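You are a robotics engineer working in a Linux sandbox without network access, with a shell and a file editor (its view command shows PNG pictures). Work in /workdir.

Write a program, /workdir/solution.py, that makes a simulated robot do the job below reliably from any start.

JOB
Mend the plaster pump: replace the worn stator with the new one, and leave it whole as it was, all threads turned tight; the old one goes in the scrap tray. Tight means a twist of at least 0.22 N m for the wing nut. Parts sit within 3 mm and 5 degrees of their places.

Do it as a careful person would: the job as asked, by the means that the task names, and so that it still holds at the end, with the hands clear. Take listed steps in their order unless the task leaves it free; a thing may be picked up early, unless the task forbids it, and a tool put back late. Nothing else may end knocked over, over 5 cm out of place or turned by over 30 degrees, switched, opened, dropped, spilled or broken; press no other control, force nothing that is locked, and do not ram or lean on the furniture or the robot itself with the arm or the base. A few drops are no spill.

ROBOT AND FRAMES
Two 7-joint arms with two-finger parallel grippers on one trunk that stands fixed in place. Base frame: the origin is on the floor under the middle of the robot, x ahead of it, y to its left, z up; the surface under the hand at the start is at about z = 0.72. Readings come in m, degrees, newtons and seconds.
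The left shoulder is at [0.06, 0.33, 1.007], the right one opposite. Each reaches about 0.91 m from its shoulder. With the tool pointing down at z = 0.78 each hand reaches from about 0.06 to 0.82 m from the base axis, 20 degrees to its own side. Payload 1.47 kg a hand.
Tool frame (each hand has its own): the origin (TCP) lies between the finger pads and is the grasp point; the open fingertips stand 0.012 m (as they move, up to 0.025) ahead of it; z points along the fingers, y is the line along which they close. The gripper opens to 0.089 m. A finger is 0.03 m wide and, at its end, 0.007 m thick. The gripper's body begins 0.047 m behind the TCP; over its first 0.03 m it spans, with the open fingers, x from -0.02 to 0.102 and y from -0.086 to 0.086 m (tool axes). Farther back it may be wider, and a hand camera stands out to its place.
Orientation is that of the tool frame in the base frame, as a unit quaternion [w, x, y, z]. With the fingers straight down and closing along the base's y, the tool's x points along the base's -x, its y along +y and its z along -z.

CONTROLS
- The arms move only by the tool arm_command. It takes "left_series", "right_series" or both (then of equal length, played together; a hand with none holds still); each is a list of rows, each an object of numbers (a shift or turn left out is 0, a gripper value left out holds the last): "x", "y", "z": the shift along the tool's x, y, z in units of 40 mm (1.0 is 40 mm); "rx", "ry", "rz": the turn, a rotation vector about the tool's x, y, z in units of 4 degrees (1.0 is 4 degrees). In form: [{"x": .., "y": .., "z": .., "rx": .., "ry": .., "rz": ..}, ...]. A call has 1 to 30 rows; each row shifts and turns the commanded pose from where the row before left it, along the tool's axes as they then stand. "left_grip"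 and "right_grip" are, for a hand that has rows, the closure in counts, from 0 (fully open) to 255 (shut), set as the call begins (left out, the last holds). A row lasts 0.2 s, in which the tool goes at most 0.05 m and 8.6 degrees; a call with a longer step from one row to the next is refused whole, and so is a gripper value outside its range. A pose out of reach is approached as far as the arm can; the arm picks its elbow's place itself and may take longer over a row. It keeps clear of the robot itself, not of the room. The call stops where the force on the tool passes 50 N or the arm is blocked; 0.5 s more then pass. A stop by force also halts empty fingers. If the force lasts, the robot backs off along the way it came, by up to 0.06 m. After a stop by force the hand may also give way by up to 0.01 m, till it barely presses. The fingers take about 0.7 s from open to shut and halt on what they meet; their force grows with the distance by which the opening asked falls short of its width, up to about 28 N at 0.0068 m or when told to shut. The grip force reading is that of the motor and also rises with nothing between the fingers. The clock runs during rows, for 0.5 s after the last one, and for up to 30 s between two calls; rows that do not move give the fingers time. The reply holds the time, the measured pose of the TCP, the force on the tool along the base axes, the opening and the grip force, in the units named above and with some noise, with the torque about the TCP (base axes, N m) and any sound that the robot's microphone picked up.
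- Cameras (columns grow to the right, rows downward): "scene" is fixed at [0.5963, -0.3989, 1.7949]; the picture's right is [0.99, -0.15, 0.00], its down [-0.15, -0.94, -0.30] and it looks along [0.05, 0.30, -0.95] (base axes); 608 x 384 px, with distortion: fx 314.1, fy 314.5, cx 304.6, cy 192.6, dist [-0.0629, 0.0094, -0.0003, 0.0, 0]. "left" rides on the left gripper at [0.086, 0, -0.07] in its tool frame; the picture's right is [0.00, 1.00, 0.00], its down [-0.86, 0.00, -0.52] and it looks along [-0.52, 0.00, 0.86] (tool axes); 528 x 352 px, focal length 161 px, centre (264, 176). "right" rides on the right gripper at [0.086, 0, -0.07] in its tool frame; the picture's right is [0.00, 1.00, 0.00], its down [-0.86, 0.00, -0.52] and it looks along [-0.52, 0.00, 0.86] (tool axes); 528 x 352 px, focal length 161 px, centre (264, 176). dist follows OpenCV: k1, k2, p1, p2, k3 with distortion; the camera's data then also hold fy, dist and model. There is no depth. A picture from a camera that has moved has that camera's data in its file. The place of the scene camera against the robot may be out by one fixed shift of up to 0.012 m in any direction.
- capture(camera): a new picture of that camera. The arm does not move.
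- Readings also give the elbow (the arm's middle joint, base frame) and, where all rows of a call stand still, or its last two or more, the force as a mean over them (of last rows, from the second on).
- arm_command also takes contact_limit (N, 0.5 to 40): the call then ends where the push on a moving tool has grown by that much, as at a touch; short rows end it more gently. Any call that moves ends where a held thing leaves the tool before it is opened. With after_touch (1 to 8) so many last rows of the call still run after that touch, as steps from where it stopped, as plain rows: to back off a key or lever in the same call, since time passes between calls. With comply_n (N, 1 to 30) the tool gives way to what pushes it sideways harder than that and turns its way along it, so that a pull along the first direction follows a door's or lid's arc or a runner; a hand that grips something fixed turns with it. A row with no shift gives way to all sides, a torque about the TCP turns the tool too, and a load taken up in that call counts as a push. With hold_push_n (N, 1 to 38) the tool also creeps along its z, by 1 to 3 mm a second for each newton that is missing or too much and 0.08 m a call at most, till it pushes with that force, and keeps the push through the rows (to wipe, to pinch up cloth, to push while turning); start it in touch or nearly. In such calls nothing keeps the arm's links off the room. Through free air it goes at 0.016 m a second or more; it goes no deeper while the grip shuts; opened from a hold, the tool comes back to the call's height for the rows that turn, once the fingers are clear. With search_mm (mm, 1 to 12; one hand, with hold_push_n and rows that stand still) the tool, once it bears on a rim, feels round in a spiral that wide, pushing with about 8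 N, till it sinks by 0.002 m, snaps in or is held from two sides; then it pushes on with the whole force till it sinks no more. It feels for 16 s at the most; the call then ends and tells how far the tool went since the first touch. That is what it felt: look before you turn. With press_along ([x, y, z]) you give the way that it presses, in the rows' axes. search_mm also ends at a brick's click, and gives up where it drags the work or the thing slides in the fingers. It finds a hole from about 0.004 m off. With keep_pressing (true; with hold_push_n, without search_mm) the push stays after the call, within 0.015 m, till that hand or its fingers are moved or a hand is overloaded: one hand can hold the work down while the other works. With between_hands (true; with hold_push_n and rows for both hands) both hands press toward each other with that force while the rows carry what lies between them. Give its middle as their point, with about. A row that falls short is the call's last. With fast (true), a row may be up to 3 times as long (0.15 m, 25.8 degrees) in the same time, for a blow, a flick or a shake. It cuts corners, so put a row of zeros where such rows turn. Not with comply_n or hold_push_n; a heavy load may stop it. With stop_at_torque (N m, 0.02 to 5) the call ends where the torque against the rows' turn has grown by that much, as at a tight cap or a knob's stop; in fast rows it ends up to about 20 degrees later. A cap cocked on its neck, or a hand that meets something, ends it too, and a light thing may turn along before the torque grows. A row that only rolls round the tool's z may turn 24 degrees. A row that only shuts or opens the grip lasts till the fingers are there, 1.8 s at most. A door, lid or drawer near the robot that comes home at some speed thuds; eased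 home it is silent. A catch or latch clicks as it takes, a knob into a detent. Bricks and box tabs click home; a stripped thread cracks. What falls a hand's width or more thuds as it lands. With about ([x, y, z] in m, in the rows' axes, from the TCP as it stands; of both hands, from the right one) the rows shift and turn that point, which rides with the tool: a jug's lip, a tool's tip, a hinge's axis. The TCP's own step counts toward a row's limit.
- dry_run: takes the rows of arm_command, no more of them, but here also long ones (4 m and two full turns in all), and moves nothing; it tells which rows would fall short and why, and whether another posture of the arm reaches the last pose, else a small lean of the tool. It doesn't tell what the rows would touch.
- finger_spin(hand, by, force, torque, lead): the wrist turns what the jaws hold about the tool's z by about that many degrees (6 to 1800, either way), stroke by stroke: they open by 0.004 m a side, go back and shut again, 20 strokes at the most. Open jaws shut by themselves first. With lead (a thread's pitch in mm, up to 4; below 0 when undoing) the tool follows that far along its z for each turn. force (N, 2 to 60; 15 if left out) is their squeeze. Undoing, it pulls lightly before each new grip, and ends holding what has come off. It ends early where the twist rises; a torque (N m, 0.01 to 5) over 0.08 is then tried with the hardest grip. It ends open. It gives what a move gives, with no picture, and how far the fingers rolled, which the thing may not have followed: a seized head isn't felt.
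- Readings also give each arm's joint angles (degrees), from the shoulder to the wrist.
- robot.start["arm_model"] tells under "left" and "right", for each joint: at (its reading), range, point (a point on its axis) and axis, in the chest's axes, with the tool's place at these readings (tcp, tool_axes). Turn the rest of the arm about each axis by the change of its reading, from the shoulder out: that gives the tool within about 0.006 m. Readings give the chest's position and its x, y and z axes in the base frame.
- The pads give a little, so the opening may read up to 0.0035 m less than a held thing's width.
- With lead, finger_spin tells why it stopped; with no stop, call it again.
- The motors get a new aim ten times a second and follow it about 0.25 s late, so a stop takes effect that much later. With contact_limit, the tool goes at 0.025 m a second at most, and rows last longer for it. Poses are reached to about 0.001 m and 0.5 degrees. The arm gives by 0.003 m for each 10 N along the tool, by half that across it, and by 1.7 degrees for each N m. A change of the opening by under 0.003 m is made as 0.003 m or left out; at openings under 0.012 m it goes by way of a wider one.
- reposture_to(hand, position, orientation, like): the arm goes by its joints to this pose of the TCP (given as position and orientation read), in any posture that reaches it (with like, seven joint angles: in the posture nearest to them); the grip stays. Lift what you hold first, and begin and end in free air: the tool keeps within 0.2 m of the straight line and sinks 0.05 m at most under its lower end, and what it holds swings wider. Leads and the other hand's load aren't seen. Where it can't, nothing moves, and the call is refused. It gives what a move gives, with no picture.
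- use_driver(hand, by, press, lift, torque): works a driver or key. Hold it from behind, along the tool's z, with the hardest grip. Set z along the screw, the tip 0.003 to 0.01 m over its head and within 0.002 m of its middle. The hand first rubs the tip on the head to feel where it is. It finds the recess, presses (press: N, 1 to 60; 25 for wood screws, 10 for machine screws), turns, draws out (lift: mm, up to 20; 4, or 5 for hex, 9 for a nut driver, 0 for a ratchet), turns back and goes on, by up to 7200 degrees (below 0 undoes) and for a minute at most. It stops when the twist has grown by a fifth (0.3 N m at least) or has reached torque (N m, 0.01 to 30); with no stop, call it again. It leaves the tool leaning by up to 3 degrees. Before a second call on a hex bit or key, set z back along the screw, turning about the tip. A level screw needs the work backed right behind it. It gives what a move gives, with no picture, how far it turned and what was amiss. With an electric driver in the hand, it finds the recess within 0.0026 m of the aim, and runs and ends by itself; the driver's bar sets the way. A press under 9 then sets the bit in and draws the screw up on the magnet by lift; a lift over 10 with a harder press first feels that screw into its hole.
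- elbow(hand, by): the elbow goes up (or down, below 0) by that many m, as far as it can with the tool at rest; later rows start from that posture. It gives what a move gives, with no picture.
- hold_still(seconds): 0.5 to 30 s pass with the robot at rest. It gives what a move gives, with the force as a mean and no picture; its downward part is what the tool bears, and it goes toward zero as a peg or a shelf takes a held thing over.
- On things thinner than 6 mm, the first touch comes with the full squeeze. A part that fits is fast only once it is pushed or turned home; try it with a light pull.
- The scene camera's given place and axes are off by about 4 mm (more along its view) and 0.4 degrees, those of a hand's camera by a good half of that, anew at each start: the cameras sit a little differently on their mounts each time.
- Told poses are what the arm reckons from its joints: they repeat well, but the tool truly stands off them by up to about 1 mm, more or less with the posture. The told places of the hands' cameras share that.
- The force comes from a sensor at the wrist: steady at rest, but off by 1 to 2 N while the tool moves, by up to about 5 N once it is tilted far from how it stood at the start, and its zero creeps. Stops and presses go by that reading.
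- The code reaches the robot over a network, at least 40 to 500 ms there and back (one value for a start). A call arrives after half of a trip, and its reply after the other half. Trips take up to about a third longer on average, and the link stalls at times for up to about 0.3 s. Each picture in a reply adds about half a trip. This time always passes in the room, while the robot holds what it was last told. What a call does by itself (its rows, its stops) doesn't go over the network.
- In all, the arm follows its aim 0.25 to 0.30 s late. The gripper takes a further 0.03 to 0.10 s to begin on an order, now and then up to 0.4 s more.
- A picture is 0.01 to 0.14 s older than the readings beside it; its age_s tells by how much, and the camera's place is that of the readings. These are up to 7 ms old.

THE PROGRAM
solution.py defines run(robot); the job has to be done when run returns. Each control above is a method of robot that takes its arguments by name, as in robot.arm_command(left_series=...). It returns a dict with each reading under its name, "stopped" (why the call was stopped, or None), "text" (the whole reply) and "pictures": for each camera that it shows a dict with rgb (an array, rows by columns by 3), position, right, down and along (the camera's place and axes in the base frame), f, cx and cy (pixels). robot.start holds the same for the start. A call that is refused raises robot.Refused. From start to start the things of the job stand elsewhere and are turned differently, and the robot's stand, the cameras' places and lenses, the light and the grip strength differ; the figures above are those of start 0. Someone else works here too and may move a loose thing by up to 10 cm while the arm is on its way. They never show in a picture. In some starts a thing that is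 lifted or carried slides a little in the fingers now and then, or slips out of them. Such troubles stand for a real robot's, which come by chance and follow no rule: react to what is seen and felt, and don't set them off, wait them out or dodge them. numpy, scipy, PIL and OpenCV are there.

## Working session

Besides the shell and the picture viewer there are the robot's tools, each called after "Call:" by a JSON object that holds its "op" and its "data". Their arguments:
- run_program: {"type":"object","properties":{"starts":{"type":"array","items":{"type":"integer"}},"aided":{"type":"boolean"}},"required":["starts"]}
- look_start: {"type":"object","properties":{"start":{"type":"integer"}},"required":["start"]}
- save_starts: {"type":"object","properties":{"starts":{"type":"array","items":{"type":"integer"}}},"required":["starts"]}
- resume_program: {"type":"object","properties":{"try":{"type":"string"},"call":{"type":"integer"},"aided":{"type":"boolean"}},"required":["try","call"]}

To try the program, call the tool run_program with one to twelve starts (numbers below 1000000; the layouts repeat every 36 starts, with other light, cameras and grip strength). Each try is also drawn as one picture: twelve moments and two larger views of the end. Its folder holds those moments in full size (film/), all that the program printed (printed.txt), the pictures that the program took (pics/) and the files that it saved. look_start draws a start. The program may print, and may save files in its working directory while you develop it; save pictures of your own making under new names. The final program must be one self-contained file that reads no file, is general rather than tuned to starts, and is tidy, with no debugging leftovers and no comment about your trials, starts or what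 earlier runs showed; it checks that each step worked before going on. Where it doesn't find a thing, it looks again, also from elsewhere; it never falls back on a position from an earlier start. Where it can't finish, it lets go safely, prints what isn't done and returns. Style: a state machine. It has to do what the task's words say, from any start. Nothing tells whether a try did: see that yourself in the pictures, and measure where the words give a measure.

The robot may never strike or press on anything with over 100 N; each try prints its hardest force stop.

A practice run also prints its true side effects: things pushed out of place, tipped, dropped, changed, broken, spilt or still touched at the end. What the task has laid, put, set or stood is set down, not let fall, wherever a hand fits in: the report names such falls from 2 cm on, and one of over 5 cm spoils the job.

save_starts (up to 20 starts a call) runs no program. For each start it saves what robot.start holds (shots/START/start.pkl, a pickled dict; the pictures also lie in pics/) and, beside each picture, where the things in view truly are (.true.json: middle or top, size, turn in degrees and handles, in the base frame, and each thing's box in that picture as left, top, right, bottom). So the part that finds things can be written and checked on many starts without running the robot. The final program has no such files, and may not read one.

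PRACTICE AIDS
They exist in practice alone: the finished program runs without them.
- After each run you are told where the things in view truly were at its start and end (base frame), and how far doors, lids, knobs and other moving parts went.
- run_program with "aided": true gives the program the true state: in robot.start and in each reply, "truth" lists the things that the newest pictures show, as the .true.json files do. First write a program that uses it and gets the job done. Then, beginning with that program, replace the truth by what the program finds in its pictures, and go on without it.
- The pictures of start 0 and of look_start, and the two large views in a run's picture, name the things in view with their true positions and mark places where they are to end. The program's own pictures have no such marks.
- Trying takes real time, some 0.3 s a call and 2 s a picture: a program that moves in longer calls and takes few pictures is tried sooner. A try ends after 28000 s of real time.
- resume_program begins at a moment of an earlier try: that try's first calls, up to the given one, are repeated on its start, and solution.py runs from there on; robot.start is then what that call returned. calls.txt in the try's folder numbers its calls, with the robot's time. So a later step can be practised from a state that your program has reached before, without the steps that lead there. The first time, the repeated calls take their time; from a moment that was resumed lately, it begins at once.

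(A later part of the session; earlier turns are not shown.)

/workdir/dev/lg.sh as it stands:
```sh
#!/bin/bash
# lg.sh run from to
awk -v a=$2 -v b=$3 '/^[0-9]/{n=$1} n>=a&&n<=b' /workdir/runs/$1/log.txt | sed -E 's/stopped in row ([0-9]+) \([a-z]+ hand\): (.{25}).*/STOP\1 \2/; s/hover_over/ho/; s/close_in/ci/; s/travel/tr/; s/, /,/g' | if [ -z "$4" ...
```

Call:
{"op": "run_program", "data": {"starts": [112,113,114,115,116,117,118,119,120,121,122,123], "aided": true}}

```text
start 112: the program ran to its end; ended at 1261 s after 473 calls; force stops 0; side effects: none; picture: runs/024_start112/film.png
truly, at the start (base frame, m): new stator middle [0.805, -0.195, 0.77], turned -66.0 degrees; outlet flange middle [0.658, -0.141, 0.869], turned -45.0 degrees; wing nut middle [0.617, -0.1, 0.867], turned -45.0 degrees; wing nut middle [0.699, -0.182, 0.867], turned -45.0 degrees; worn stator middle [0.658, -0.141, 0.796], turned -45.0 degrees; worm scrap top [0.494, -0.013, 0.724], turned -20.0 degrees
truly, at the end (base frame, m): new stator middle [0.657, -0.141, 0.796], turned -85.0 degrees; outlet flange middle [0.658, -0.142, 0.869], turned -45.0 degrees; wing nut middle [0.617, -0.1, 0.867], turned 65.0 degrees; wing nut middle [0.699, -0.182, 0.867], turned 80.0 degrees; worn stator middle [0.493, -0.01, 0.774], turned 15.0 degrees; worm scrap top [0.494, -0.013, 0.724], turned -20.0 degrees; caulking gun trigger middle [0.405, 0.616, 0.845], turned to -0.0 degrees (shut 0.0, open 24.0)
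truly, parts that move: caulking gun trigger turns from 0 (shut) to 24 (open) degrees: -0 at the start, -0 to -0 on the way, -0 at the end
[46 t124] unscrew_nut: row 27 steps farther than a row can; nothing moved
[47 t127] recover: the part slipped out of the fingers
[55 t138] look_for_part: the arm does not get there
[73 t207] stand_up: the part slipped in the fingers
[209 t621] scrap_stator: the part slipped out of the fingers
[244 t693] inject new stator 3 20
[244 t699] fit_stator: the part slipped out of the fingers
[272 t787] stand_up: the part slipped out of the fingers
[430 t1189] nut tightened to 0.38 N m
[442 t1208] nut tightened to 0.39 N m
[450 t1221] nut tightened to 0.47 N m
[458 t1234] nut tightened to 0.39 N m
[470 t1261] the pump is mended
calls 470 pics 58 clock 1261.0 real 2100

start 113: the program ran to its end; ended at 1124 s after 398 calls; force stops 0; side effects: none; picture: runs/024_start113/film.png
truly, at the start (base frame, m): new stator middle [0.637, -0.359, 0.77], turned 125.0 degrees; outlet flange middle [0.658, -0.141, 0.869], turned -45.0 degrees; wing nut middle [0.617, -0.1, 0.867], turned -45.0 degrees; wing nut middle [0.699, -0.182, 0.867], turned -45.0 degrees; worn stator middle [0.658, -0.141, 0.796], turned -45.0 degrees; worm scrap top [0.615, 0.089, 0.724], turned -18.0 degrees; scrap tray middle [0.615, 0.089, 0.737], turned -18.0 degrees
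truly, at the end (base frame, m): new stator middle [0.658, -0.141, 0.796], turned 141.0 degrees; outlet flange middle [0.658, -0.141, 0.869], turned 135.0 degrees; wing nut middle [0.617, -0.1, 0.867], turned 70.0 degrees; wing nut middle [0.699, -0.182, 0.867], turned -106.0 degrees; worn stator middle [0.615, 0.092, 0.774], turned 15.0 degrees; worm scrap top [0.615, 0.089, 0.724], turned -18.0 degrees
[83 t245] inject wing nut 10 21
[83 t253] unscrew_nut: the part slipped out of the fingers
[101 t310] inject flange 9 23
[101 t317] lift_flange: the part slipped out of the fingers
[349 t1045] nut tightened to 0.41 N m
[364 t1069] nut tightened to 0.41 N m
[372 t1083] nut tightened to 0.47 N m
[380 t1096] nut tightened to 0.39 N m
[392 t1124] the pump is mended
calls 392 pics 47 clock 1123.8 real 2057

start 114: the program ran to its end; ended at 987 s after 380 calls; force stops 0; side effects: none; picture: runs/024_start114/film.png
truly, at the start (base frame, m): new stator middle [0.793, -0.192, 0.77], turned -22.0 degrees; outlet flange middle [0.693, -0.247, 0.869], turned -45.0 degrees; wing nut middle [0.652, -0.206, 0.867], turned -45.0 degrees; wing nut middle [0.734, -0.288, 0.867], turned -45.0 degrees; worn stator middle [0.693, -0.247, 0.796], turned -45.0 degrees; worm scrap top [0.518, -0.12, 0.724], turned -47.0 degrees; scrap tray middle [0.518, -0.12, 0.737], turned -47.0 degrees
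truly, at the end (base frame, m): new stator middle [0.693, -0.246, 0.796], turned -67.0 degrees; outlet flange middle [0.692, -0.247, 0.869], turned -44.0 degrees; wing nut middle [0.652, -0.206, 0.867], turned 60.0 degrees; wing nut middle [0.734, -0.288, 0.867], turned 66.0 degrees; worn stator middle [0.516, -0.119, 0.774], turned -15.0 degrees; worm scrap top [0.518, -0.12, 0.724], turned -47.0 degrees; caulking gun trigger middle [0.44, 0.509, 0.845], turned to -0.0 degrees (shut 0.0, open 24.0); caulking gun middle [0.5, 0.486, 0.846], turned -45.0 degrees
truly, parts that move: caulking gun trigger turns from 0 (shut) to 24 (open) degrees: -0 at the start, -0 to -0 on the way, -0 at the end
[82 t230] inject wing nut 2 30
[82 t235] unscrew_nut: the part slipped out of the fingers
[143 t423] inject flange 14 17
[143 t430] lift_flange: the part slipped out of the fingers
[256 t705] inject shift wing nut 0.054
[258 t709] start_nut: the wing nut is not where it was
[331 t917] nut tightened to 0.41 N m
[344 t936] nut tightened to 0.34 N m
[352 t948] nut tightened to 0.44 N m
[362 t962] nut tightened to 0.41 N m
[374 t987] the pump is mended
calls 374 pics 42 clock 986.9 real 1848

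start 115: the program ran to its end; ended at 1462 s after 496 calls; force stops 0; side effects: none; picture: runs/024_start115/film.png
truly, at the start (base frame, m): new stator middle [0.775, -0.245, 0.77], turned 56.0 degrees; outlet flange middle [0.658, -0.141, 0.869], turned -45.0 degrees; wing nut middle [0.617, -0.1, 0.867], turned -45.0 degrees; wing nut middle [0.699, -0.182, 0.867], turned -45.0 degrees; worn stator middle [0.658, -0.141, 0.796], turned -45.0 degrees; worm scrap top [0.539, 0.061, 0.724], turned -43.0 degrees; scrap tray middle [0.539, 0.061, 0.737], turned -43.0 degrees
truly, at the end (base frame, m): new stator middle [0.658, -0.141, 0.796], turned 27.0 degrees; outlet flange middle [0.658, -0.14, 0.869], turned -45.0 degrees; wing nut middle [0.617, -0.1, 0.867], turned 71.0 degrees; wing nut middle [0.699, -0.182, 0.867], turned 72.0 degrees; worn stator middle [0.541, 0.062, 0.774], turned 30.0 degrees; worm scrap top [0.541, 0.068, 0.724], turned -42.0 degrees
truly, parts that move: caulking gun trigger turns from 0 (shut) to 24 (open) degrees: -0 at the start, -0 to -0 on the way, -0 at the end
[98 t271] inject flange 15 23
[98 t279] lift_flange: the part slipped out of the fingers
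[148 t396] fit_flange: the fingers met something on the way to the flange
[161 t444] fit_flange: the fingers met something on the way to the flange
[174 t493] fit_flange: the fingers met something on the way to the flange
[187 t542] fit_flange: the fingers met something on the way to the flange
[201 t597] fit_flange: the fingers met something on the way to the flange
[214 t648] fit_flange: the fingers met something on the way to the flange
[227 t702] fit_flange: the fingers met something on the way to the flange
[240 t750] fit_flange: the fingers met something on the way to the flange
[253 t799] fit_flange: the fingers met something on the way to the flange
[266 t848] fit_flange: the fingers met something on the way to the flange
[280 t902] fit_flange: the fingers met something on the way to the flange
[293 t953] fit_flange: the fingers met something on the way to the flange
[449 t1385] nut tightened to 0.37 N m
[466 t1410] nut tightened to 0.36 N m
[473 t1422] nut tightened to 0.49 N m
[481 t1435] nut tightened to 0.45 N m
[493 t1462] the pump is mended
calls 493 pics 77 clock 1461.7 real 2762

start 116: the program ran to its end; ended at 1291 s after 565 calls; force stops 0; side effects: worm worn was dropped, not set down; picture: runs/024_start116/film.png
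truly, at the start (base frame, m): new stator middle [0.712, 0.465, 0.77], turned -153.0 degrees; outlet flange middle [0.565, 0.415, 0.869], turned 0.0 degrees; wing nut middle [0.507, 0.415, 0.867], turned 0.0 degrees; wing nut middle [0.623, 0.415, 0.867], turned 0.0 degrees; worn stator middle [0.565, 0.415, 0.796], turned 0.0 degrees; worm scrap top [0.342, 0.299, 0.724], turned -13.0 degrees; scrap tray middle [0.342, 0.299, 0.737], turned -13.0 degrees
truly, at the end (base frame, m): new stator middle [0.565, 0.416, 0.796], turned -150.0 degrees; outlet flange middle [0.565, 0.415, 0.869], turned -1.0 degrees; wing nut middle [0.507, 0.415, 0.867], turned -83.0 degrees; wing nut middle [0.623, 0.415, 0.869], turned 32.0 degrees; worn stator middle [0.39, 0.327, 0.774], turned 35.0 degrees; worm scrap top [0.342, 0.299, 0.724], turned -13.0 degrees; switch rocker middle [0.845, 0.46, 0.727], turned 0.0 degrees; socket cover middle [0.845, 0.37, 0.727], turned 0.0 degrees; pump leaflet middle [0.572, 0.738, 0.853], turned 17.0 degrees; scrap tray middle [0.342, 0.299, 0.737], turned -13.0 degrees; wall box middle [0.94, 0.375, 0.743], turned 0.0 degrees; wall box middle [0.94, 0.477, 0.743], turned 0.0 degrees; wall box middle [0.94, 0.579, 0.743], turned 0.0 degrees
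[48 t129] unscrew_nut: the arm was stopped (stopped in row 11 (left hand): the held thing left the tool; the commanded pose is now the measured one)
[55 t145] unscrew_nut: the arm was stopped (stopped in row 8 (left hand): the held thing left the tool; the commanded pose is now the measured one)
[60 t156] unscrew_nut: the fingers met something on the way to the wing nut
[65 t168] unscrew_nut: the fingers met something on the way to the wing nut
[70 t179] unscrew_nut: the fingers met something on the way to the wing nut
[144 t364] inject worn stator 13 19
[144 t371] scrap_stator: the part slipped out of the fingers
[200 t471] inject wing nut 4 29
[200 t476] start_nut: the part slipped out of the fingers
[264 t672] start_nut: the part slipped out of the fingers
[316 t826] run_nut_down: the nut runs stiffly
[327 t843] run_nut_down: the nut runs stiffly
[338 t860] run_nut_down: the nut runs stiffly
[349 t876] run_nut_down: the nut runs stiffly
[359 t892] run_nut_down: the nut runs stiffly
[369 t908] run_nut_down: the nut runs stiffly
[380 t924] run_nut_down: the nut runs stiffly
[392 t944] run_nut_down: the nut runs stiffly
[404 t969] run_nut_down: the nut runs stiffly
[415 t992] run_nut_down: the nut runs stiffly
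[426 t1015] run_nut_down: the nut runs stiffly
[438 t1039] run_nut_down: the nut runs stiffly
[450 t1062] run_nut_down: the nut runs stiffly
[462 t1086] run_nut_down: the nut runs stiffly
[480 t1118] tighten: the fingers missed the wings
[494 t1169] tighten: the fingers missed the wings
[510 t1226] nut tightened to 0.57 N m
[557 t1286] tighten: the nut does not get tight
[557 t1286] not done: nuts tight
calls 559 pics 35 clock 1291.3 real 2149

start 117: the program ran to its end; ended at 2257 s after 761 calls; force stops 0; side effects: none; picture: runs/024_start117/film.png
truly, at the start (base frame, m): new stator middle [0.644, -0.305, 0.77], turned -59.0 degrees; outlet flange middle [0.658, -0.141, 0.869], turned -45.0 degrees; wing nut middle [0.617, -0.1, 0.867], turned -45.0 degrees; wing nut middle [0.699, -0.182, 0.867], turned -45.0 degrees; worn stator middle [0.658, -0.141, 0.796], turned -45.0 degrees; worm scrap top [0.567, 0.05, 0.724], turned -64.0 degrees; scrap tray middle [0.567, 0.05, 0.737], turned -64.0 degrees
truly, at the end (base frame, m): new stator middle [0.658, -0.14, 0.796], turned -44.0 degrees; outlet flange middle [0.658, -0.141, 0.869], turned 135.0 degrees; wing nut middle [0.617, -0.1, 0.867], turned 73.0 degrees; wing nut middle [0.699, -0.182, 0.867], turned -105.0 degrees; worn stator middle [0.566, 0.053, 0.774], turned 15.0 degrees; worm scrap top [0.567, 0.05, 0.724], turned -64.0 degrees; caulking gun trigger middle [0.405, 0.616, 0.845], turned to -0.0 degrees (shut 0.0, open 24.0)
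truly, parts that move: caulking gun trigger turns from 0 (shut) to 24 (open) degrees: -0 at the start, -0 to -0 on the way, -0 at the end
[46 t122] inject wing nut 15 30
[46 t130] unscrew_nut: the part slipped out of the fingers
[142 t434] inject wing nut 3 19
[142 t440] unscrew_nut: the part slipped out of the fingers
[189 t606] stand_up: the part slipped out of the fingers
[373 t1210] stand_up: the part slipped out of the fingers
[413 t1343] stand_up: the part slipped out of the fingers
[453 t1476] stand_up: the part slipped out of the fingers
[592 t1825] inject shift wing nut 0.07
[594 t1828] start_nut: the wing nut is not where it was
[715 t2187] nut tightened to 0.35 N m
[727 t2206] nut tightened to 0.35 N m
[735 t2218] nut tightened to 0.35 N m
[743 t2231] nut tightened to 0.40 N m
[755 t2257] the pump is mended
calls 755 pics 115 clock 2257.3 real 3915

start 118: the program ran to its end; ended at 848 s after 228 calls; force stops 0; side effects: none; picture: runs/024_start118/film.png
truly, at the start (base frame, m): new stator middle [0.655, -0.388, 0.77], turned -46.0 degrees; outlet flange middle [0.658, -0.212, 0.869], turned -45.0 degrees; wing nut middle [0.617, -0.171, 0.867], turned -45.0 degrees; wing nut middle [0.699, -0.253, 0.867], turned -45.0 degrees; worn stator middle [0.658, -0.212, 0.796], turned -45.0 degrees; worm scrap top [0.522, -0.064, 0.724], turned -43.0 degrees
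truly, at the end (base frame, m): new stator middle [0.655, -0.388, 0.77], turned -46.0 degrees; outlet flange middle [0.509, -0.339, 0.744], turned -11.0 degrees; wing nut middle [0.551, -0.281, 0.731], turned -120.0 degrees; wing nut middle [0.48, -0.216, 0.731], turned 149.0 degrees; worn stator middle [0.658, -0.212, 0.796], turned -45.0 degrees; worm scrap top [0.522, -0.064, 0.724], turned -43.0 degrees; scrap tray middle [0.522, -0.064, 0.737], turned -43.0 degrees; caulking gun trigger middle [0.405, 0.545, 0.845], turned to -0.0 degrees (shut 0.0, open 24.0); socket cover middle [0.824, -0.442, 0.727], turned -45.0 degrees; caulking gun middle [0.465, 0.521, 0.846], turned -45.0 degrees
truly, parts that move: caulking gun trigger turns from 0 (shut) to 24 (open) degrees: -0 at the start, -0 to -0 on the way, -0 at the end
[83 t238] inject wing nut 15 20
[83 t246] unscrew_nut: the part slipped out of the fingers
[142 t425] inject flange 14 17
[142 t433] lift_flange: the part slipped out of the fingers
[221 t817] look_for_part: the flange is not to be found
[221 t817] not done: worn stator in the tray, new stator fitted, flange on, nuts tight
calls 222 pics 48 clock 848.0 real 1995

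start 119: the program ran to its end; ended at 1030 s after 403 calls; force stops 0; side effects: none; picture: runs/024_start119/film.png
truly, at the start (base frame, m): new stator middle [0.753, 0.363, 0.77], turned 8.0 degrees; outlet flange middle [0.615, 0.315, 0.869], turned 0.0 degrees; wing nut middle [0.557, 0.315, 0.867], turned 0.0 degrees; wing nut middle [0.673, 0.315, 0.867], turned 0.0 degrees; worn stator middle [0.615, 0.315, 0.796], turned 0.0 degrees; worm scrap top [0.417, 0.371, 0.724], turned -21.0 degrees; scrap tray middle [0.417, 0.371, 0.737], turned -21.0 degrees
truly, at the end (base frame, m): new stator middle [0.614, 0.315, 0.796], turned 23.0 degrees; outlet flange middle [0.615, 0.316, 0.869], turned 0.0 degrees; wing nut middle [0.557, 0.315, 0.867], turned 41.0 degrees; wing nut middle [0.673, 0.315, 0.867], turned -115.0 degrees; worn stator middle [0.415, 0.371, 0.774], turned -45.0 degrees; worm scrap top [0.417, 0.371, 0.724], turned -21.0 degrees
[82 t226] inject wing nut 4 30
[82 t232] unscrew_nut: the part slipped out of the fingers
[95 t278] stand_up: the fingers met something on the way to the wing nut
[108 t323] stand_up: the fingers met something on the way to the wing nut
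[121 t372] stand_up: the fingers met something on the way to the wing nut
[204 t531] inject flange 6 15
[204 t536] fit_flange: the part slipped out of the fingers
[234 t625] inject shift wing nut 0.024
[236 t629] start_nut: the wing nut is not where it was
[350 t958] nut tightened to 0.41 N m
[369 t984] nut tightened to 0.35 N m
[377 t996] nut tightened to 0.54 N m
[385 t1008] nut tightened to 0.40 N m
[397 t1030] the pump is mended
calls 397 pics 50 clock 1030.0 real 1986

start 120: the program ran to its end; ended at 1015 s after 393 calls; force stops 0; side effects: none; picture: runs/024_start120/film.png
truly, at the start (base frame, m): new stator middle [0.729, -0.296, 0.77], turned 105.0 degrees; outlet flange middle [0.658, -0.141, 0.869], turned -45.0 degrees; wing nut middle [0.617, -0.1, 0.867], turned -45.0 degrees; wing nut middle [0.699, -0.182, 0.867], turned -45.0 degrees; worn stator middle [0.658, -0.141, 0.796], turned -45.0 degrees; worm scrap top [0.523, -0.006, 0.724], turned -53.0 degrees; scrap tray middle [0.523, -0.006, 0.737], turned -53.0 degrees
truly, at the end (base frame, m): new stator middle [0.658, -0.141, 0.796], turned 77.0 degrees; outlet flange middle [0.659, -0.141, 0.869], turned -45.0 degrees; wing nut middle [0.617, -0.1, 0.867], turned 67.0 degrees; wing nut middle [0.699, -0.182, 0.867], turned -99.0 degrees; worn stator middle [0.523, -0.004, 0.774], turned 15.0 degrees; worm scrap top [0.523, -0.006, 0.724], turned -53.0 degrees
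truly, parts that move: caulking gun trigger turns from 0 (shut) to 24 (open) degrees: -0 at the start, -0 to -0 on the way, -0 at the end
[83 t243] inject wing nut 8 21
[83 t250] unscrew_nut: the part slipped out of the fingers
[134 t366] inject new stator 2 16
[134 t372] fit_stator: the part slipped out of the fingers
[151 t425] stand_up: the fingers met something on the way to the new stator
[195 t528] inject shift flange 0.072
[197 t533] fit_flange: the flange is not where it was
[349 t945] nut tightened to 0.43 N m
[359 t962] nut tightened to 0.34 N m
[367 t974] nut tightened to 0.46 N m
[375 t988] nut tightened to 0.35 N m
[387 t1015] the pump is mended
calls 387 pics 43 clock 1014.8 real 1695

start 121: the program ran to its end; ended at 919 s after 321 calls; force stops 0; side effects: none; picture: runs/024_start121/film.png
truly, at the start (base frame, m): new stator middle [0.785, -0.295, 0.77], turned -63.0 degrees; outlet flange middle [0.658, -0.141, 0.869], turned -45.0 degrees; wing nut middle [0.617, -0.1, 0.867], turned -45.0 degrees; wing nut middle [0.699, -0.182, 0.867], turned -45.0 degrees; worn stator middle [0.658, -0.141, 0.796], turned -45.0 degrees; worm scrap top [0.482, -0.04, 0.724], turned -46.0 degrees
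truly, at the end (base frame, m): new stator middle [0.658, -0.14, 0.796], turned -93.0 degrees; outlet flange middle [0.658, -0.14, 0.869], turned -45.0 degrees; wing nut middle [0.617, -0.1, 0.867], turned 70.0 degrees; wing nut middle [0.699, -0.182, 0.867], turned 77.0 degrees; worn stator middle [0.48, -0.038, 0.774], turned 45.0 degrees; worm scrap top [0.482, -0.04, 0.724], turned -46.0 degrees; caulking gun trigger middle [0.405, 0.616, 0.845], turned to -0.0 degrees (shut 0.0, open 24.0)
truly, parts that move: caulking gun trigger turns from 0 (shut) to 24 (open) degrees: -0 at the start, -0 to -0 on the way, -0 at the end
[46 t135] inject wing nut 27 30
[46 t147] unscrew_nut: the part slipped out of the fingers
[101 t327] inject flange 14 17
[101 t336] lift_flange: the part slipped out of the fingers
[274 t836] nut tightened to 0.35 N m
[287 t860] nut tightened to 0.37 N m
[295 t875] nut tightened to 0.44 N m
[303 t889] nut tightened to 0.36 N m
[315 t919] the pump is mended
calls 315 pics 29 clock 919.0 real 1498

start 122: the program ran to its end; ended at 1627 s after 581 calls; force stops 0; side effects: none; picture: runs/024_start122/film.png
truly, at the start (base frame, m): new stator middle [0.7, 0.457, 0.77], turned 108.0 degrees; outlet flange middle [0.565, 0.415, 0.869], turned 0.0 degrees; wing nut middle [0.507, 0.415, 0.867], turned 0.0 degrees; wing nut middle [0.623, 0.415, 0.867], turned 0.0 degrees; worn stator middle [0.565, 0.415, 0.796], turned 0.0 degrees; worm scrap top [0.374, 0.348, 0.724], turned 16.0 degrees; scrap tray middle [0.374, 0.348, 0.737], turned 16.0 degrees; pump leaflet middle [0.62, 0.686, 0.853], turned 14.0 degrees
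truly, at the end (base frame, m): new stator middle [0.565, 0.415, 0.796], turned 107.0 degrees; outlet flange middle [0.564, 0.416, 0.869], turned 0.0 degrees; wing nut middle [0.507, 0.415, 0.867], turned -124.0 degrees; wing nut middle [0.623, 0.415, 0.867], turned 67.0 degrees; worn stator middle [0.373, 0.348, 0.774], turned 29.0 degrees; worm scrap top [0.374, 0.348, 0.724], turned 16.0 degrees
[46 t123] inject wing nut 19 30
[46 t132] unscrew_nut: the part slipped out of the fingers
[101 t307] lift_flange: the part slipped out of the fingers
[191 t497] inject wing nut 5 14
[191 t504] start_nut: the part slipped out of the fingers
[221 t593] start_nut: the part slipped out of the fingers
[242 t663] stand_up: the arm was stopped (stopped in row 1 (left hand): the arm was blocked (forearm on something outside); the commanded pose is now the measured one)
[247 t674] recover: the arm was stopped (stopped in row 2 (left hand): the arm was blocked (forearm on something outside); the commanded pose is now the measured one)
[251 t681] recover: the arm was stopped (stopped in row 1 (left hand): the arm was blocked (forearm on something outside); the commanded pose is now the measured one)
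[256 t692] recover: the arm was stopped (stopped in row 2 (left hand): the arm was blocked (forearm on something outside); the commanded pose is now the measured one)
[258 t698] recover: the arm was stopped (stopped in row 6 (left hand): the arm was blocked; the commanded pose is now the measured one)
[263 t708] recover: the arm was stopped (stopped in row 2 (left hand): the arm was blocked (forearm on something outside); the commanded pose is now the measured one)
[267 t715] recover: the arm was stopped (stopped in row 1 (left hand): the arm was blocked (forearm on something outside); the commanded pose is now the measured one)
[271 t725] recover: the arm was stopped (stopped in row 1 (left hand): the arm was blocked (forearm on something outside); the commanded pose is now the measured one)
[273 t730] recover: the arm was stopped (stopped in row 6 (left hand): the arm was blocked; the commanded pose is now the measured one)
[277 t740] recover: the arm was stopped (stopped in row 1 (left hand): the arm was blocked (forearm on something outside); the commanded pose is now the measured one)
[279 t745] recover: the arm was stopped (stopped in row 6 (left hand): the arm was blocked; the commanded pose is now the measured one)
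[281 t750] recover: the part slipped out of the fingers
[292 t798] stand_up: the wing nut is not where it was
[373 t1088] stand_up: the part slipped out of the fingers
[407 t1184] start_nut: the part slipped out of the fingers
[530 t1551] nut tightened to 0.38 N m
[547 t1577] nut tightened to 0.40 N m
[555 t1590] nut tightened to 0.59 N m
[563 t1603] nut tightened to 0.49 N m
[575 t1627] the pump is mended
calls 575 pics 70 clock 1627.0 real 2783

start 123: the program ran to its end; ended at 1885 s after 553 calls; force stops 0; side effects: none; picture: runs/024_start123/film.png
truly, at the start (base frame, m): new stator middle [0.724, 0.404, 0.77], turned 77.0 degrees; outlet flange middle [0.565, 0.415, 0.869], turned 0.0 degrees; wing nut middle [0.507, 0.415, 0.867], turned 0.0 degrees; wing nut middle [0.623, 0.415, 0.867], turned 0.0 degrees; worn stator middle [0.565, 0.415, 0.796], turned 0.0 degrees; worm scrap top [0.375, 0.338, 0.724], turned -2.0 degrees; scrap tray middle [0.375, 0.338, 0.737], turned -2.0 degrees; pump leaflet middle [0.506, 0.709, 0.853], turned 20.0 degrees
truly, at the end (base frame, m): new stator middle [0.565, 0.415, 0.796], turned 95.0 degrees; outlet flange middle [0.566, 0.415, 0.869], turned 0.0 degrees; wing nut middle [0.548, 0.355, 0.728], turned -26.0 degrees; wing nut middle [0.64, 0.541, 0.731], turned 30.0 degrees; worn stator middle [0.373, 0.338, 0.774], turned 30.0 degrees; worm scrap top [0.375, 0.338, 0.724], turned -2.0 degrees; scrap tray middle [0.375, 0.338, 0.737], turned -2.0 degrees; socket cover middle [0.845, 0.37, 0.727], turned 0.0 degrees; pump leaflet middle [0.506, 0.709, 0.853], turned 20.0 degrees; switch rocker middle [0.845, 0.46, 0.727], turned 0.0 degrees
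[121 t301] inject shift new stator 0.084
[123 t305] fit_stator: the new stator is not where it was
[141 t351] inject new stator 8 16
[141 t358] fit_stator: the part slipped out of the fingers
[219 t516] inject wing nut 15 29
[219 t524] start_nut: the part slipped out of the fingers
[230 t569] stand_up: the wing nut is not where it was
[244 t621] stand_up: the fingers met something on the way to the wing nut
[258 t675] stand_up: the fingers met something on the way to the wing nut
[272 t729] stand_up: the fingers met something on the way to the wing nut
[286 t783] stand_up: the fingers met something on the way to the wing nut
[300 t839] stand_up: the fingers met something on the way to the wing nut
[314 t892] stand_up: the fingers met something on the way to the wing nut
[328 t947] stand_up: the fingers met something on the way to the wing nut
[342 t1000] stand_up: the fingers met something on the way to the wing nut
[356 t1055] stand_up: the fingers met something on the way to the wing nut
[370 t1108] stand_up: the fingers met something on the way to the wing nut
[384 t1163] stand_up: the fingers met something on the way to the wing nut
[399 t1221] stand_up: the fingers met something on the way to the wing nut
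[410 t1275] stand_up: the hand met something on its way down
[416 t1285] stand_up: the fingers met something on the way to the wing nut
[431 t1342] stand_up: the fingers met something on the way to the wing nut
[439 t1352] stand_up: the wing nut lies where the hand cannot get at it
[447 t1389] stand_up: the wing nut lies where the hand cannot get at it
[458 t1463] stand_up: the wing nut is not where it was
[480 t1543] stand_up: the wing nut lies where the hand cannot get at it
[494 t1618] stand_up: the fingers met something on the way to the wing nut
[546 t1880] stand_up: the hand met something on its way down
[546 t1880] not done: nuts tight
calls 547 pics 135 clock 1885.4 real 3331
```

```bash
cd /workdir; dev/lg.sh 024_start112 42 75 j | cut -c1-250
```

```text
42 t115 unscrew_nut/screw/roll r11 [0.6165,-0.0999,0.901] h122.5 l0 F [1.6,2.7,0.1] T-0.05 o0.0044 J [10,30,15,89,-8,63,-95]  
      # {'wing ': [([0.617,-0.1,0.875],-58.0,0),([0.699,-0.182,0.867],-45.0,0)]}
43 t118 unscrew_nut/screw/roll r11 [0.6161,-0.1002,0.9011] h-57.8 l0 F [-0.2,0.9,0.3] T-0.01 o0.0512 J [33,29,-13,89,8,63,76]  
44 t122 unscrew_nut/screw/roll r11 [0.6166,-0.1005,0.9015] h122.5 l0 F [0.3,1.0,0.4] T-0.02 o0.0044 J [10,29,15,89,-8,62,-95]  
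      # {'wing ': [([0.617,-0.101,0.875],122.0,0),([0.699,-0.182,0.867],-45.0,0)]}
45 t124 unscrew_nut/feel r7 [0.6159,-0.1008,0.9139] h122.4 l0 F [-0.1,0.0,-0.6] T-0.01 o0.0044 J [10,28,15,88,-8,64,-95]  
      # {'wing ': [([0.616,-0.101,0.887],122.0,0),([0.699,-0.182,0.867],-45.0,0)]}
!!! unscrew_nut: row 27 steps farther than a row can; nothing moved
47 t127 recover/feel r4 [0.6157,-0.1011,0.9302] h122.4 l0 F [0.1,0.3,-0.4] T-0.01 o0.0000 J [10,28,15,87,-8,66,-95] STOP4 the held thing left the t
      # {'wing ': [([0.617,-0.1,0.875],122.0,0),([0.699,-0.182,0.867],-45.0,0)]}
!!! recover: the part slipped out of the fingers
48 t128 recover/release/jaws/pause r2 [0.6158,-0.1009,0.9305] h122.4 l0 F [0.3,0.6,0.0] T-0.01 o0.0239 J [10,28,15,87,-8,66,-95]  
49 t129 recover/back_off r2 [0.6158,-0.1011,0.9696] h122.5 l0 F [0.2,0.5,-0.2] T-0.01 o0.0239 J [10,27,16,82,-7,72,-96]  
50 t131 look_for_part/find/scan/tr r6 [0.6159,-0.1009,0.9698] h114.7 l0 F [0.0,0.3,0.0] T-0.01 o0.0239 J [11,27,15,82,-7,73,-88]  
51 t133 look_for_part/find/scan/jaws/pause r2 [0.6159,-0.1009,0.9697] h114.7 l0 F [0.0,0.2,0.0] T-0.01 o0.0888 J [11,27,15,82,-7,73,-88]  
52 look_for_part/find/scan/look PIC
53 t136 look_for_part/find/scan/roll r6 [0.6158,-0.1006,0.9694] h-127.0 l0 F [0.0,0.4,0.1] T-0.01 o0.0888 J [-21,80,111,76,-85,113,-175]  
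54 look_for_part/find/scan/look PIC
55 t138 look_for_part/find/scan/roll r6 [0.6155,-0.102,0.9693] h-126.5 l0 F [0.0,0.6,0.2] T-0.01 o0.0888 J [-20,84,116,76,-90,117,-176]  ['right hand out of reach,approached as far as the arm can: row 1 (row 1: joint 7 at its end 
!!! look_for_part: the arm does not get there
56 t139 unwind/stow/feel r7 [0.616,-0.1034,0.9724] h-127.0 l0 F [0.1,0.6,0.1] T-0.01 o0.0888 J [-19,86,119,76,-93,119,-175]  ['right hand out of reach,approached as far as the arm can: row 2 (row 2: joint 7 at its end (1 is at the
57 t148 unwind/stow r19 [0.476,-0.1598,1.08] h-126.5 l0 F [0.3,0.6,-0.2] T-0.01 o0.0888 J [-31,82,134,97,-73,132,-158]  
58 t152 unwind/stow/home r0 [0.3002,-0.36,1.2002] h-7.1 l0 F [-0.1,0.2,-0.1] T-0.01 o0.0888 J [-7,-38,0,110,0,107,0]  
59 t152 recover/back_off r1 [0.3003,-0.3599,1.2002] h-7.0 l0 F [0.1,0.4,-0.3] T-0.01 o0.0888 J [-7,-38,0,110,0,108,0]  
60 t158 look_for_part/find/scan/tr r23 [0.6163,-0.1017,0.9696] h142.6 l0 F [0.3,0.7,-0.2] T-0.01 o0.0888 J [17,26,8,82,-4,72,-118]  
61 t159 look_for_part/find/scan/jaws/pause r2 [0.6162,-0.1019,0.9694] h142.6 l0 F [0.2,0.6,-0.2] T-0.01 o0.0888 J [17,26,7,82,-4,72,-118]  
62 look_for_part/find/scan/look PIC
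63 t161 look_for_part/find/scan/roll r6 [0.6153,-0.1018,0.9695] h22.3 l0 F [0.4,0.3,0.0] T-0.01 o0.0888 J [29,26,-9,82,4,72,-2]  
64 look_for_part/find/scan/look PIC
65 t163 look_for_part/find/scan/roll r6 [0.6158,-0.102,0.9701] h-97.9 l0 F [0.4,0.4,0.0] T-0.01 o0.0888 J [43,28,-28,82,14,73,112]  
66 look_for_part/find/scan/look PIC
67 t198 stand_up/pick/ci/tr r19 [0.6064,-0.1028,0.9376] h1.2 l15 F [-0.5,0.7,0.4] T-0.04 o0.0888 J [38,16,-15,107,-3,44,25]  
68 stand_up/pick/ci/look PIC
69 t200 stand_up/pick/ci/align r1 [0.6067,-0.1026,0.9374] h5.4 l15 F [-0.6,0.6,0.3] T-0.04 o0.0888 J [36,16,-14,107,-2,43,19]  
70 t200 stand_up/pick/ci/align r1 [0.6059,-0.1012,0.9374] h5.3 l15 F [-0.4,0.3,0.4] T-0.03 o0.0888 J [37,16,-14,107,-2,43,20]  
71 t204 stand_up/pick/ci r12 [0.6208,-0.1,0.8796] h5.3 l15 F [-1.7,1.8,1.0] T-0.08 o0.0628 J [37,23,-15,108,2,36,17]  
      # {'outle': [([0.659,-0.141,0.869],-45.0,0)]}
72 t205 stand_up/pick/take/jaws/pause r2 [0.6224,-0.0996,0.8836] h5.1 l15 F [-1.6,2.1,5.5] T-0.30 o0.0359 J [37,23,-15,107,2,36,18]  
      # {'wing ': [([0.617,-0.1,0.875],124.0,0),([0.699,-0.182,0.867],-45.0,0)]}
73 t207 stand_up/pick/feel r7 [0.6215,-0.1003,0.9099] h5.7 l15 F [-0.3,0.6,0.0] T-0.05 o0.0160 J [37,20,-15,106,1,40,17]  
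      # {'wing ': [([0.616,-0.101,0.9],-156.0,1),([0.699,-0.182,0.867],-45.0,0)]}
!!! stand_up: the part slipped in the fingers
74 t210 recover/feel r9 [0.6219,-0.0997,0.9494] h5.7 l15 F [-0.5,0.6,-0.1] T-0.03 o0.0160 J [37,18,-15,102,0,46,18]  
      # {'wing ': [([0.617,-0.1,0.939],-156.0,1),([0.699,-0.182,0.867],-45.0,0)]}
75 t216 recover/park/put_down/tr r24 [0.5874,-0.2598,0.7959] h-59.9 l35 F [1.1,0.7,-1.2] T0.10 o0.0160 J [11,41,-20,92,41,78,34]  
      # {'wing ': [([0.582,-0.25,0.793],147.0,49),([0.699,-0.182,0.867],-45.0,0)]}
```

```bash
cd /workdir && dev/lg.sh 024_start116 36 84 | cut -c1-220
```

```text
36 t92 unscrew_nut/screw/roll r11 [0.507,0.414,0.8991] h111.1 l0 F [4.3,-4.1,0.5] T-0.03 o0.0046   
      # {'wing ': [([0.507,0.415,0.873],111.0,0),([0.623,0.415,0.867],0.0,0)]}
37 t96 unscrew_nut/screw/roll r11 [0.5047,0.4161,0.8993] h-68.9 l0 F [0.0,0.6,0.2] T0.00 o0.0508   
38 t99 unscrew_nut/screw/roll r11 [0.507,0.4143,0.9] h110.9 l0 F [4.9,-4.0,0.0] T-0.02 o0.0046   
      # {'wing ': [([0.507,0.415,0.873],-69.0,0),([0.623,0.415,0.867],0.0,0)]}
39 t102 unscrew_nut/screw/roll r11 [0.5053,0.416,0.8996] h-69.1 l0 F [-0.1,0.3,-0.3] T0.00 o0.0504   
40 t106 unscrew_nut/screw/roll r11 [0.5068,0.4138,0.9005] h111.0 l0 F [5.0,-3.9,0.2] T-0.04 o0.0046   
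      # {'wing ': [([0.507,0.415,0.874],111.0,0),([0.623,0.415,0.867],0.0,0)]}
41 t109 unscrew_nut/screw/roll r11 [0.5046,0.416,0.9003] h-69.0 l0 F [-0.3,0.4,0.1] T0.01 o0.0504   
42 t113 unscrew_nut/screw/roll r11 [0.507,0.4139,0.901] h111.1 l0 F [3.8,-3.5,0.5] T-0.03 o0.0046   
      # {'wing ': [([0.507,0.415,0.875],-69.0,0),([0.623,0.415,0.867],0.0,0)]}
43 t116 unscrew_nut/screw/roll r11 [0.5045,0.4156,0.9009] h-68.9 l0 F [-0.3,0.6,0.1] T0.00 o0.0504   
44 t120 unscrew_nut/screw/roll r11 [0.5066,0.4143,0.9023] h111.6 l1 F [4.9,-2.4,0.2] T-0.01 o0.0046   
      # {'wing ': [([0.507,0.415,0.876],112.0,1),([0.623,0.415,0.867],0.0,0)]}
45 t121 unscrew_nut/feel r7 [0.5062,0.4148,0.9059] h111.3 l1 F [1.0,-1.7,3.1] T0.00 o0.0046  STOP4 the force on the tool cha
      # {'wing ': [([0.506,0.416,0.88],111.0,1),([0.623,0.415,0.867],0.0,0)]}
46 t122 unscrew_nut r3 [0.5067,0.4141,0.901] h111.1 l1 F [6.7,-4.9,0.4] T-0.01 o0.0046   
      # {'wing ': [([0.507,0.415,0.875],111.0,0),([0.623,0.415,0.867],0.0,0)]}
47 t126 unscrew_nut/screw/roll r11 [0.5039,0.4172,0.8993] h-68.9 l0 F [-0.7,0.5,0.0] T0.01 o0.0508   
48 t129 unscrew_nut/screw/roll r11 [0.5024,0.3868,0.8951] h105.5 l2 F [0.0,0.6,0.6] T0.00 o0.0000  STOP11 the held thing left the t
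      # {'wing ': [([0.507,0.415,0.875],137.0,0),([0.623,0.415,0.867],0.0,0)]}
!!! unscrew_nut: the arm was stopped (STOP11 the held thing left the t
49 t131 recover/release/jaws/pause r2 [0.5025,0.3873,0.8952] h105.5 l2 F [-0.5,0.7,0.3] T0.01 o0.0241   
      # {'wing ': [([0.507,0.415,0.875],148.0,0),([0.623,0.415,0.867],0.0,0)]}
50 t132 recover/back_off r3 [0.5033,0.3882,0.935] h105.5 l2 F [-0.4,0.8,0.1] T0.01 o0.0241   
51 t138 unscrew_nut/ci/tr r27 [0.5052,0.4168,0.9616] h-69.1 l0 F [-0.6,0.3,0.2] T0.00 o0.0241   
52 t138 unscrew_nut/ci/tr/align r1 [0.5052,0.4167,0.9615] h-69.1 l0 F [-0.5,0.4,0.2] T0.01 o0.0241   
53 t139 unscrew_nut/ci/tr/align r1 [0.5046,0.4157,0.9615] h-69.1 l0 F [-0.5,0.4,-0.1] T0.00 o0.0241   
54 t142 unscrew_nut/ci r12 [0.5047,0.4163,0.9012] h-69.1 l0 F [-0.3,0.5,0.2] T0.01 o0.0287   
      # {'wing ': [([0.507,0.415,0.875],147.0,0),([0.623,0.415,0.867],0.0,0)]}
55 t145 unscrew_nut/screw/roll r11 [0.5046,0.4143,0.9018] h37.6 l0 F [1.1,-2.2,0.3] T0.01 o0.0046  STOP8 the held thing left the t
      # {'wing ': [([0.507,0.415,0.877],-142.0,1),([0.623,0.415,0.867],0.0,0)]}
!!! unscrew_nut: the arm was stopped (STOP8 the held thing left the t
56 t146 recover/release/jaws/pause r2 [0.5046,0.4143,0.9019] h37.8 l0 F [-0.3,0.3,0.2] T0.00 o0.0287   
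      # {'wing ': [([0.507,0.415,0.875],-142.0,0),([0.623,0.415,0.867],0.0,0)]}
57 t147 recover/back_off r3 [0.5043,0.4144,0.9423] h37.8 l0 F [-0.3,0.3,0.0] T0.01 o0.0287   
58 t152 unscrew_nut/ci/tr r18 [0.5048,0.4159,0.9618] h-69.0 l0 F [-0.4,0.3,-0.3] T0.00 o0.0287   
59 t152 unscrew_nut/ci/tr/align r1 [0.5048,0.4159,0.9618] h-68.9 l0 F [-0.7,0.2,0.1] T0.00 o0.0287   
60 t156 unscrew_nut/ci r13 [0.5054,0.4163,0.9107] h-68.9 l0 F [-0.7,0.2,0.9] T0.00 o0.0287  STOP13 the force on the tool cha
!!! unscrew_nut: the fingers met something on the way to the wing nut
61 t157 recover/back_off r3 [0.5046,0.4159,0.9502] h-68.9 l0 F [-0.3,0.0,-0.4] T0.00 o0.0287   
62 t163 unscrew_nut/ci/tr r27 [0.5038,0.4156,0.961] h110.9 l0 F [-0.6,0.3,-0.2] T0.01 o0.0287   
63 t164 unscrew_nut/ci/tr/align r1 [0.5039,0.4156,0.961] h110.8 l0 F [-0.4,0.7,-0.2] T0.00 o0.0287   
64 t164 unscrew_nut/ci/tr/align r1 [0.5055,0.4161,0.9612] h111.3 l0 F [-0.5,0.4,-0.2] T0.00 o0.0287   
65 t168 unscrew_nut/ci r13 [0.5058,0.416,0.9106] h111.3 l0 F [-0.4,0.5,1.2] T0.00 o0.0287  STOP13 the force on the tool cha
      # {'wing ': [([0.507,0.415,0.875],-142.0,1),([0.623,0.415,0.867],0.0,0)]}
!!! unscrew_nut: the fingers met something on the way to the wing nut
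66 t168 recover/back_off r2 [0.505,0.4161,0.9502] h111.4 l0 F [-0.1,0.6,-0.5] T0.00 o0.0287   
      # {'wing ': [([0.507,0.415,0.875],-142.0,0),([0.623,0.415,0.867],0.0,0)]}
67 t174 unscrew_nut/ci/tr r24 [0.5042,0.4163,0.9616] h-40.7 l0 F [-0.3,0.7,0.1] T0.00 o0.0287   
68 t175 unscrew_nut/ci/tr/align r1 [0.5042,0.4163,0.9616] h-40.6 l0 F [-0.3,0.6,0.1] T0.00 o0.0287   
69 t175 unscrew_nut/ci/tr/align r1 [0.5051,0.4155,0.9615] h-41.1 l0 F [-0.3,0.3,0.1] T0.00 o0.0287   
70 t179 unscrew_nut/ci r13 [0.5058,0.4162,0.911] h-41.1 l0 F [0.0,0.6,1.3] T0.00 o0.0287  STOP13 the force on the tool cha
      # {'wing ': [([0.507,0.415,0.875],-143.0,1),([0.623,0.415,0.867],0.0,0)]}
!!! unscrew_nut: the fingers met something on the way to the wing nut
71 t180 recover/back_off r3 [0.5049,0.416,0.9502] h-41.1 l0 F [-0.3,0.1,0.1] T0.00 o0.0287   
      # {'wing ': [([0.507,0.415,0.875],-143.0,0),([0.623,0.415,0.867],0.0,0)]}
72 t184 unscrew_nut/ci/tr r20 [0.5047,0.4158,0.9612] h82.9 l0 F [-0.5,0.4,0.3] T0.00 o0.0287   
73 t185 unscrew_nut/ci/tr/align r1 [0.5046,0.4158,0.9612] h82.9 l0 F [-0.2,0.5,0.5] T0.00 o0.0287   
74 t186 unscrew_nut/ci/tr/align r1 [0.5046,0.416,0.9612] h82.9 l0 F [-0.1,0.6,0.2] T0.00 o0.0287   
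75 t189 unscrew_nut/ci r13 [0.5042,0.416,0.9015] h82.9 l0 F [-0.1,0.4,0.3] T0.01 o0.0287   
      # {'wing ': [([0.507,0.415,0.875],-129.0,0),([0.623,0.415,0.867],0.0,0)]}
76 t192 unscrew_nut/screw/roll r11 [0.5042,0.4158,0.9017] h-97.2 l0 F [-0.3,0.3,0.4] T0.00 o0.0508   
77 t195 unscrew_nut/screw/roll r11 [0.5058,0.4155,0.9023] h83.1 l1 F [3.6,-0.5,0.4] T0.00 o0.0046   
      # {'wing ': [([0.507,0.415,0.876],83.0,1),([0.623,0.415,0.867],0.0,0)]}
78 t197 unscrew_nut/feel r7 [0.5045,0.4158,0.9136] h82.8 l0 F [-0.5,0.5,-0.3] T0.00 o0.0046   
      # {'wing ': [([0.505,0.415,0.887],83.0,1),([0.623,0.415,0.867],0.0,0)]}
79 t204 unscrew_nut/park/put_down/tr r27 [0.5622,0.2907,0.8038] h-59.9 l1 F [-0.3,0.1,0.0] T0.00 o0.0046   
      # {'wing ': [([0.562,0.29,0.777],-60.0,1),([0.623,0.415,0.867],0.0,0)]}
80 t205 unscrew_nut/park/put_down/align r1 [0.5615,0.2902,0.7895] h-59.9 l1 F [-0.2,0.3,-0.2] T0.00 o0.0046   
      # {'wing ': [([0.562,0.29,0.763],-60.0,1),([0.623,0.415,0.867],0.0,0)]}
81 t206 unscrew_nut/park/put_down/align r1 [0.5626,0.292,0.788] h-59.9 l1 F [-0.2,0.6,-0.4] T0.01 o0.0046   
      # {'wing ': [([0.563,0.291,0.762],-60.0,1),([0.623,0.415,0.867],0.0,0)]}
82 t210 unscrew_nut/park/put_down/feel r28 [0.5627,0.2914,0.7581] h-59.9 l1 F [-0.1,0.5,0.2] T0.00 o0.0046  STOP17 the force on the tool cha
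      # {'wing ': [([0.563,0.291,0.732],-60.0,1),([0.623,0.415,0.867],0.0,0)]}
83 t211 unscrew_nut/park/put_down/let_go/release/jaws/pause r2 [0.5627,0.2914,0.758] h-59.9 l1 F [0.0,0.1,0.2] T0.00 o0.0287   
      # {'wing ': [([0.563,0.291,0.731],-60.0,0),([0.623,0.415,0.867],0.0,0)]}
84 t213 unscrew_nut/park/put_down/let_go/back_off r4 [0.5631,0.2913,0.818] h-59.9 l0 F [-0.3,0.5,0.6] T-0.01 o0.0287   
```

```bash
cd /workdir && dev/lg.sh 024_start116 14 50 j | grep -v '#' | cut -c1-200; sed -n 40,52p runs/024_start112/calls.txt | cut -c1-300
```

```text
14 t20 survey/roll r6 [0.5633,0.4161,0.9548] h-110.2 l0 F [-0.5,0.3,0.2] T0.01 o0.0889 J [-11,8,2,109,0,63,-120]  
15 survey/look PIC
16 t27 unscrew_nut/ci/tr r18 [0.5049,0.4157,0.9539] h0.5 l0 F [-0.1,0.5,0.3] T0.00 o0.0889 J [-9,-2,-2,122,0,60,-10]  
17 t28 unscrew_nut/ci/tr/align r1 [0.505,0.4157,0.9539] h0.5 l0 F [-0.3,0.6,0.3] T0.00 o0.0889 J [-9,-2,-2,122,0,60,-10]  
18 t29 unscrew_nut/ci/tr/align r1 [0.5051,0.4159,0.9539] h0.5 l0 F [-0.3,0.5,0.1] T0.01 o0.0889 J [-9,-2,-2,122,0,61,-11]  
19 t32 unscrew_nut/ci r12 [0.505,0.4162,0.8931] h0.9 l0 F [-0.3,0.1,0.3] T0.01 o0.0287 J [-9,2,-2,127,0,51,-11]  
20 t36 unscrew_nut/screw/roll r17 [0.5071,0.4136,0.8934] h111.0 l0 F [3.6,-4.1,-0.2] T-0.03 o0.0046 J [-7,2,-4,127,0,50,100]  
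21 t40 unscrew_nut/screw/roll r11 [0.5048,0.416,0.8941] h-69.0 l0 F [-0.2,-0.2,0.1] T0.01 o0.0511 J [-10,2,-1,127,0,51,-80]  
22 t43 unscrew_nut/screw/roll r11 [0.5068,0.4142,0.8946] h111.3 l0 F [5.3,-2.8,0.1] T-0.02 o0.0046 J [-6,2,-4,127,0,51,100]  
23 t46 unscrew_nut/screw/roll r11 [0.505,0.4163,0.8943] h-68.9 l0 F [-0.5,0.3,0.1] T0.00 o0.0500 J [-9,2,-2,127,1,51,-80]  
24 t50 unscrew_nut/screw/roll r11 [0.5072,0.414,0.895] h110.9 l0 F [6.3,-3.4,0.1] T-0.02 o0.0046 J [-6,2,-5,127,0,51,100]  
25 t53 unscrew_nut/screw/roll r11 [0.5044,0.4156,0.8948] h-69.0 l0 F [-0.4,0.4,0.4] T0.00 o0.0500 J [-9,2,-2,127,0,51,-80]  
26 t57 unscrew_nut/screw/roll r11 [0.507,0.4139,0.8957] h111.0 l0 F [5.0,-3.5,0.1] T-0.03 o0.0046 J [-5,2,-5,127,0,51,100]  
27 t60 unscrew_nut/screw/roll r11 [0.5047,0.416,0.8953] h-68.9 l0 F [0.2,0.3,-0.2] T0.01 o0.0504 J [-8,2,-3,127,0,51,-80]  
28 t64 unscrew_nut/screw/roll r11 [0.5071,0.4137,0.8965] h111.0 l0 F [5.0,-3.4,0.0] T-0.04 o0.0046 J [-5,2,-6,127,0,51,100]  
29 t68 unscrew_nut/screw/roll r11 [0.5044,0.4158,0.8966] h-69.2 l0 F [-0.4,0.2,0.4] T0.00 o0.0508 J [-8,2,-3,127,0,51,-80]  
30 t71 unscrew_nut/screw/roll r11 [0.5069,0.4142,0.897] h110.9 l0 F [5.8,-2.8,-0.1] T-0.02 o0.0046 J [-5,2,-6,127,0,51,100]  
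31 t75 unscrew_nut/screw/roll r11 [0.5053,0.4157,0.8972] h-68.9 l0 F [-0.7,0.3,0.0] T0.01 o0.0508 J [-8,2,-3,127,0,52,-80]  
32 t78 unscrew_nut/screw/roll r11 [0.5068,0.4144,0.8979] h111.1 l0 F [6.0,-1.7,0.0] T-0.03 o0.0046 J [-5,2,-6,127,0,51,100]  
33 t82 unscrew_nut/screw/roll r11 [0.5046,0.4162,0.8975] h-68.8 l0 F [-0.1,0.3,0.1] T0.00 o0.0504 J [-7,2,-4,127,0,52,-80]  
34 t85 unscrew_nut/screw/roll r11 [0.5071,0.414,0.8987] h111.3 l0 F [5.8,-3.7,0.3] T-0.03 o0.0046 J [-4,2,-6,126,0,52,100]  
35 t89 unscrew_nut/screw/roll r11 [0.505,0.4162,0.8986] h-69.0 l0 F [-0.5,0.2,0.3] T0.00 o0.0504 J [-7,2,-4,127,0,52,-80]  
36 t92 unscrew_nut/screw/roll r11 [0.507,0.414,0.8991] h111.1 l0 F [4.3,-4.1,0.5] T-0.03 o0.0046 J [-4,2,-6,127,0,51,100]  
37 t96 unscrew_nut/screw/roll r11 [0.5047,0.4161,0.8993] h-68.9 l0 F [0.0,0.6,0.2] T0.00 o0.0508 J [-7,2,-4,127,0,52,-80]  
38 t99 unscrew_nut/screw/roll r11 [0.507,0.4143,0.9] h110.9 l0 F [4.9,-4.0,0.0] T-0.02 o0.0046 J [-4,2,-6,127,0,51,100]  
39 t102 unscrew_nut/screw/roll r11 [0.5053,0.416,0.8996] h-69.1 l0 F [-0.1,0.3,-0.3] T0.00 o0.0504 J [-7,2,-4,127,0,52,-80]  
40 t106 unscrew_nut/screw/roll r11 [0.5068,0.4138,0.9005] h111.0 l0 F [5.0,-3.9,0.2] T-0.04 o0.0046 J [-4,2,-6,127,0,51,100]  
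41 t109 unscrew_nut/screw/roll r11 [0.5046,0.416,0.9003] h-69.0 l0 F [-0.3,0.4,0.1] T0.01 o0.0504 J [-7,2,-4,126,0,52,-80]  
42 t113 unscrew_nut/screw/roll r11 [0.507,0.4139,0.901] h111.1 l0 F [3.8,-3.5,0.5] T-0.03 o0.0046 J [-4,2,-6,127,0,52,100]  
43 t116 unscrew_nut/screw/roll r11 [0.5045,0.4156,0.9009] h-68.9 l0 F [-0.3,0.6,0.1] T0.00 o0.0504 J [-7,2,-4,127,0,52,-80]  
44 t120 unscrew_nut/screw/roll r11 [0.5066,0.4143,0.9023] h111.6 l1 F [4.9,-2.4,0.2] T-0.01 o0.0046 J [-4,1,-6,127,1,52,100]  
45 t121 unscrew_nut/feel r7 [0.5062,0.4148,0.9059] h111.3 l1 F [1.0,-1.7,3.1] T0.00 o0.0046 J [-4,1,-6,126,1,52,100] STOP4 the force on the tool cha
46 t122 unscrew_nut r3 [0.5067,0.4141,0.901] h111.1 l1 F [6.7,-4.9,0.4] T-0.01 o0.0046 J [-5,2,-6,127,1,52,100]  
47 t126 unscrew_nut/screw/roll r11 [0.5039,0.4172,0.8993] h-68.9 l0 F [-0.7,0.5,0.0] T0.01 o0.0508 J [-7,2,-4,127,0,52,-80]  
48 t129 unscrew_nut/screw/roll r11 [0.5024,0.3868,0.8951] h105.5 l2 F [0.0,0.6,0.6] T0.00 o0.0000 J [-3,2,-5,127,2,53,96] STOP11 the held thing left the t
!!! unscrew_nut: the arm was stopped (STOP11 the held thing left the t
49 t131 recover/release/jaws/pause r2 [0.5025,0.3873,0.8952] h105.5 l2 F [-0.5,0.7,0.3] T0.01 o0.0241 J [-3,2,-5,127,2,53,96]  
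50 t132 recover/back_off r3 [0.5033,0.3882,0.935] h105.5 l2 F [-0.4,0.8,0.1] T0.01 o0.0241 J [-3,-1,-5,123,1,60,97]  
40 107.9 s arm_command
41 111.8 s arm_command
42 115.1 s arm_command
43 118.4 s arm_command
44 121.8 s arm_command
45 123.9 s arm_command
46 126.6 s arm_command
47 127.9 s arm_command
48 129.0 s arm_command
49 131.0 s arm_command
50 132.7 s arm_command
51 132.9 s capture
52 136.3 s arm_command
```

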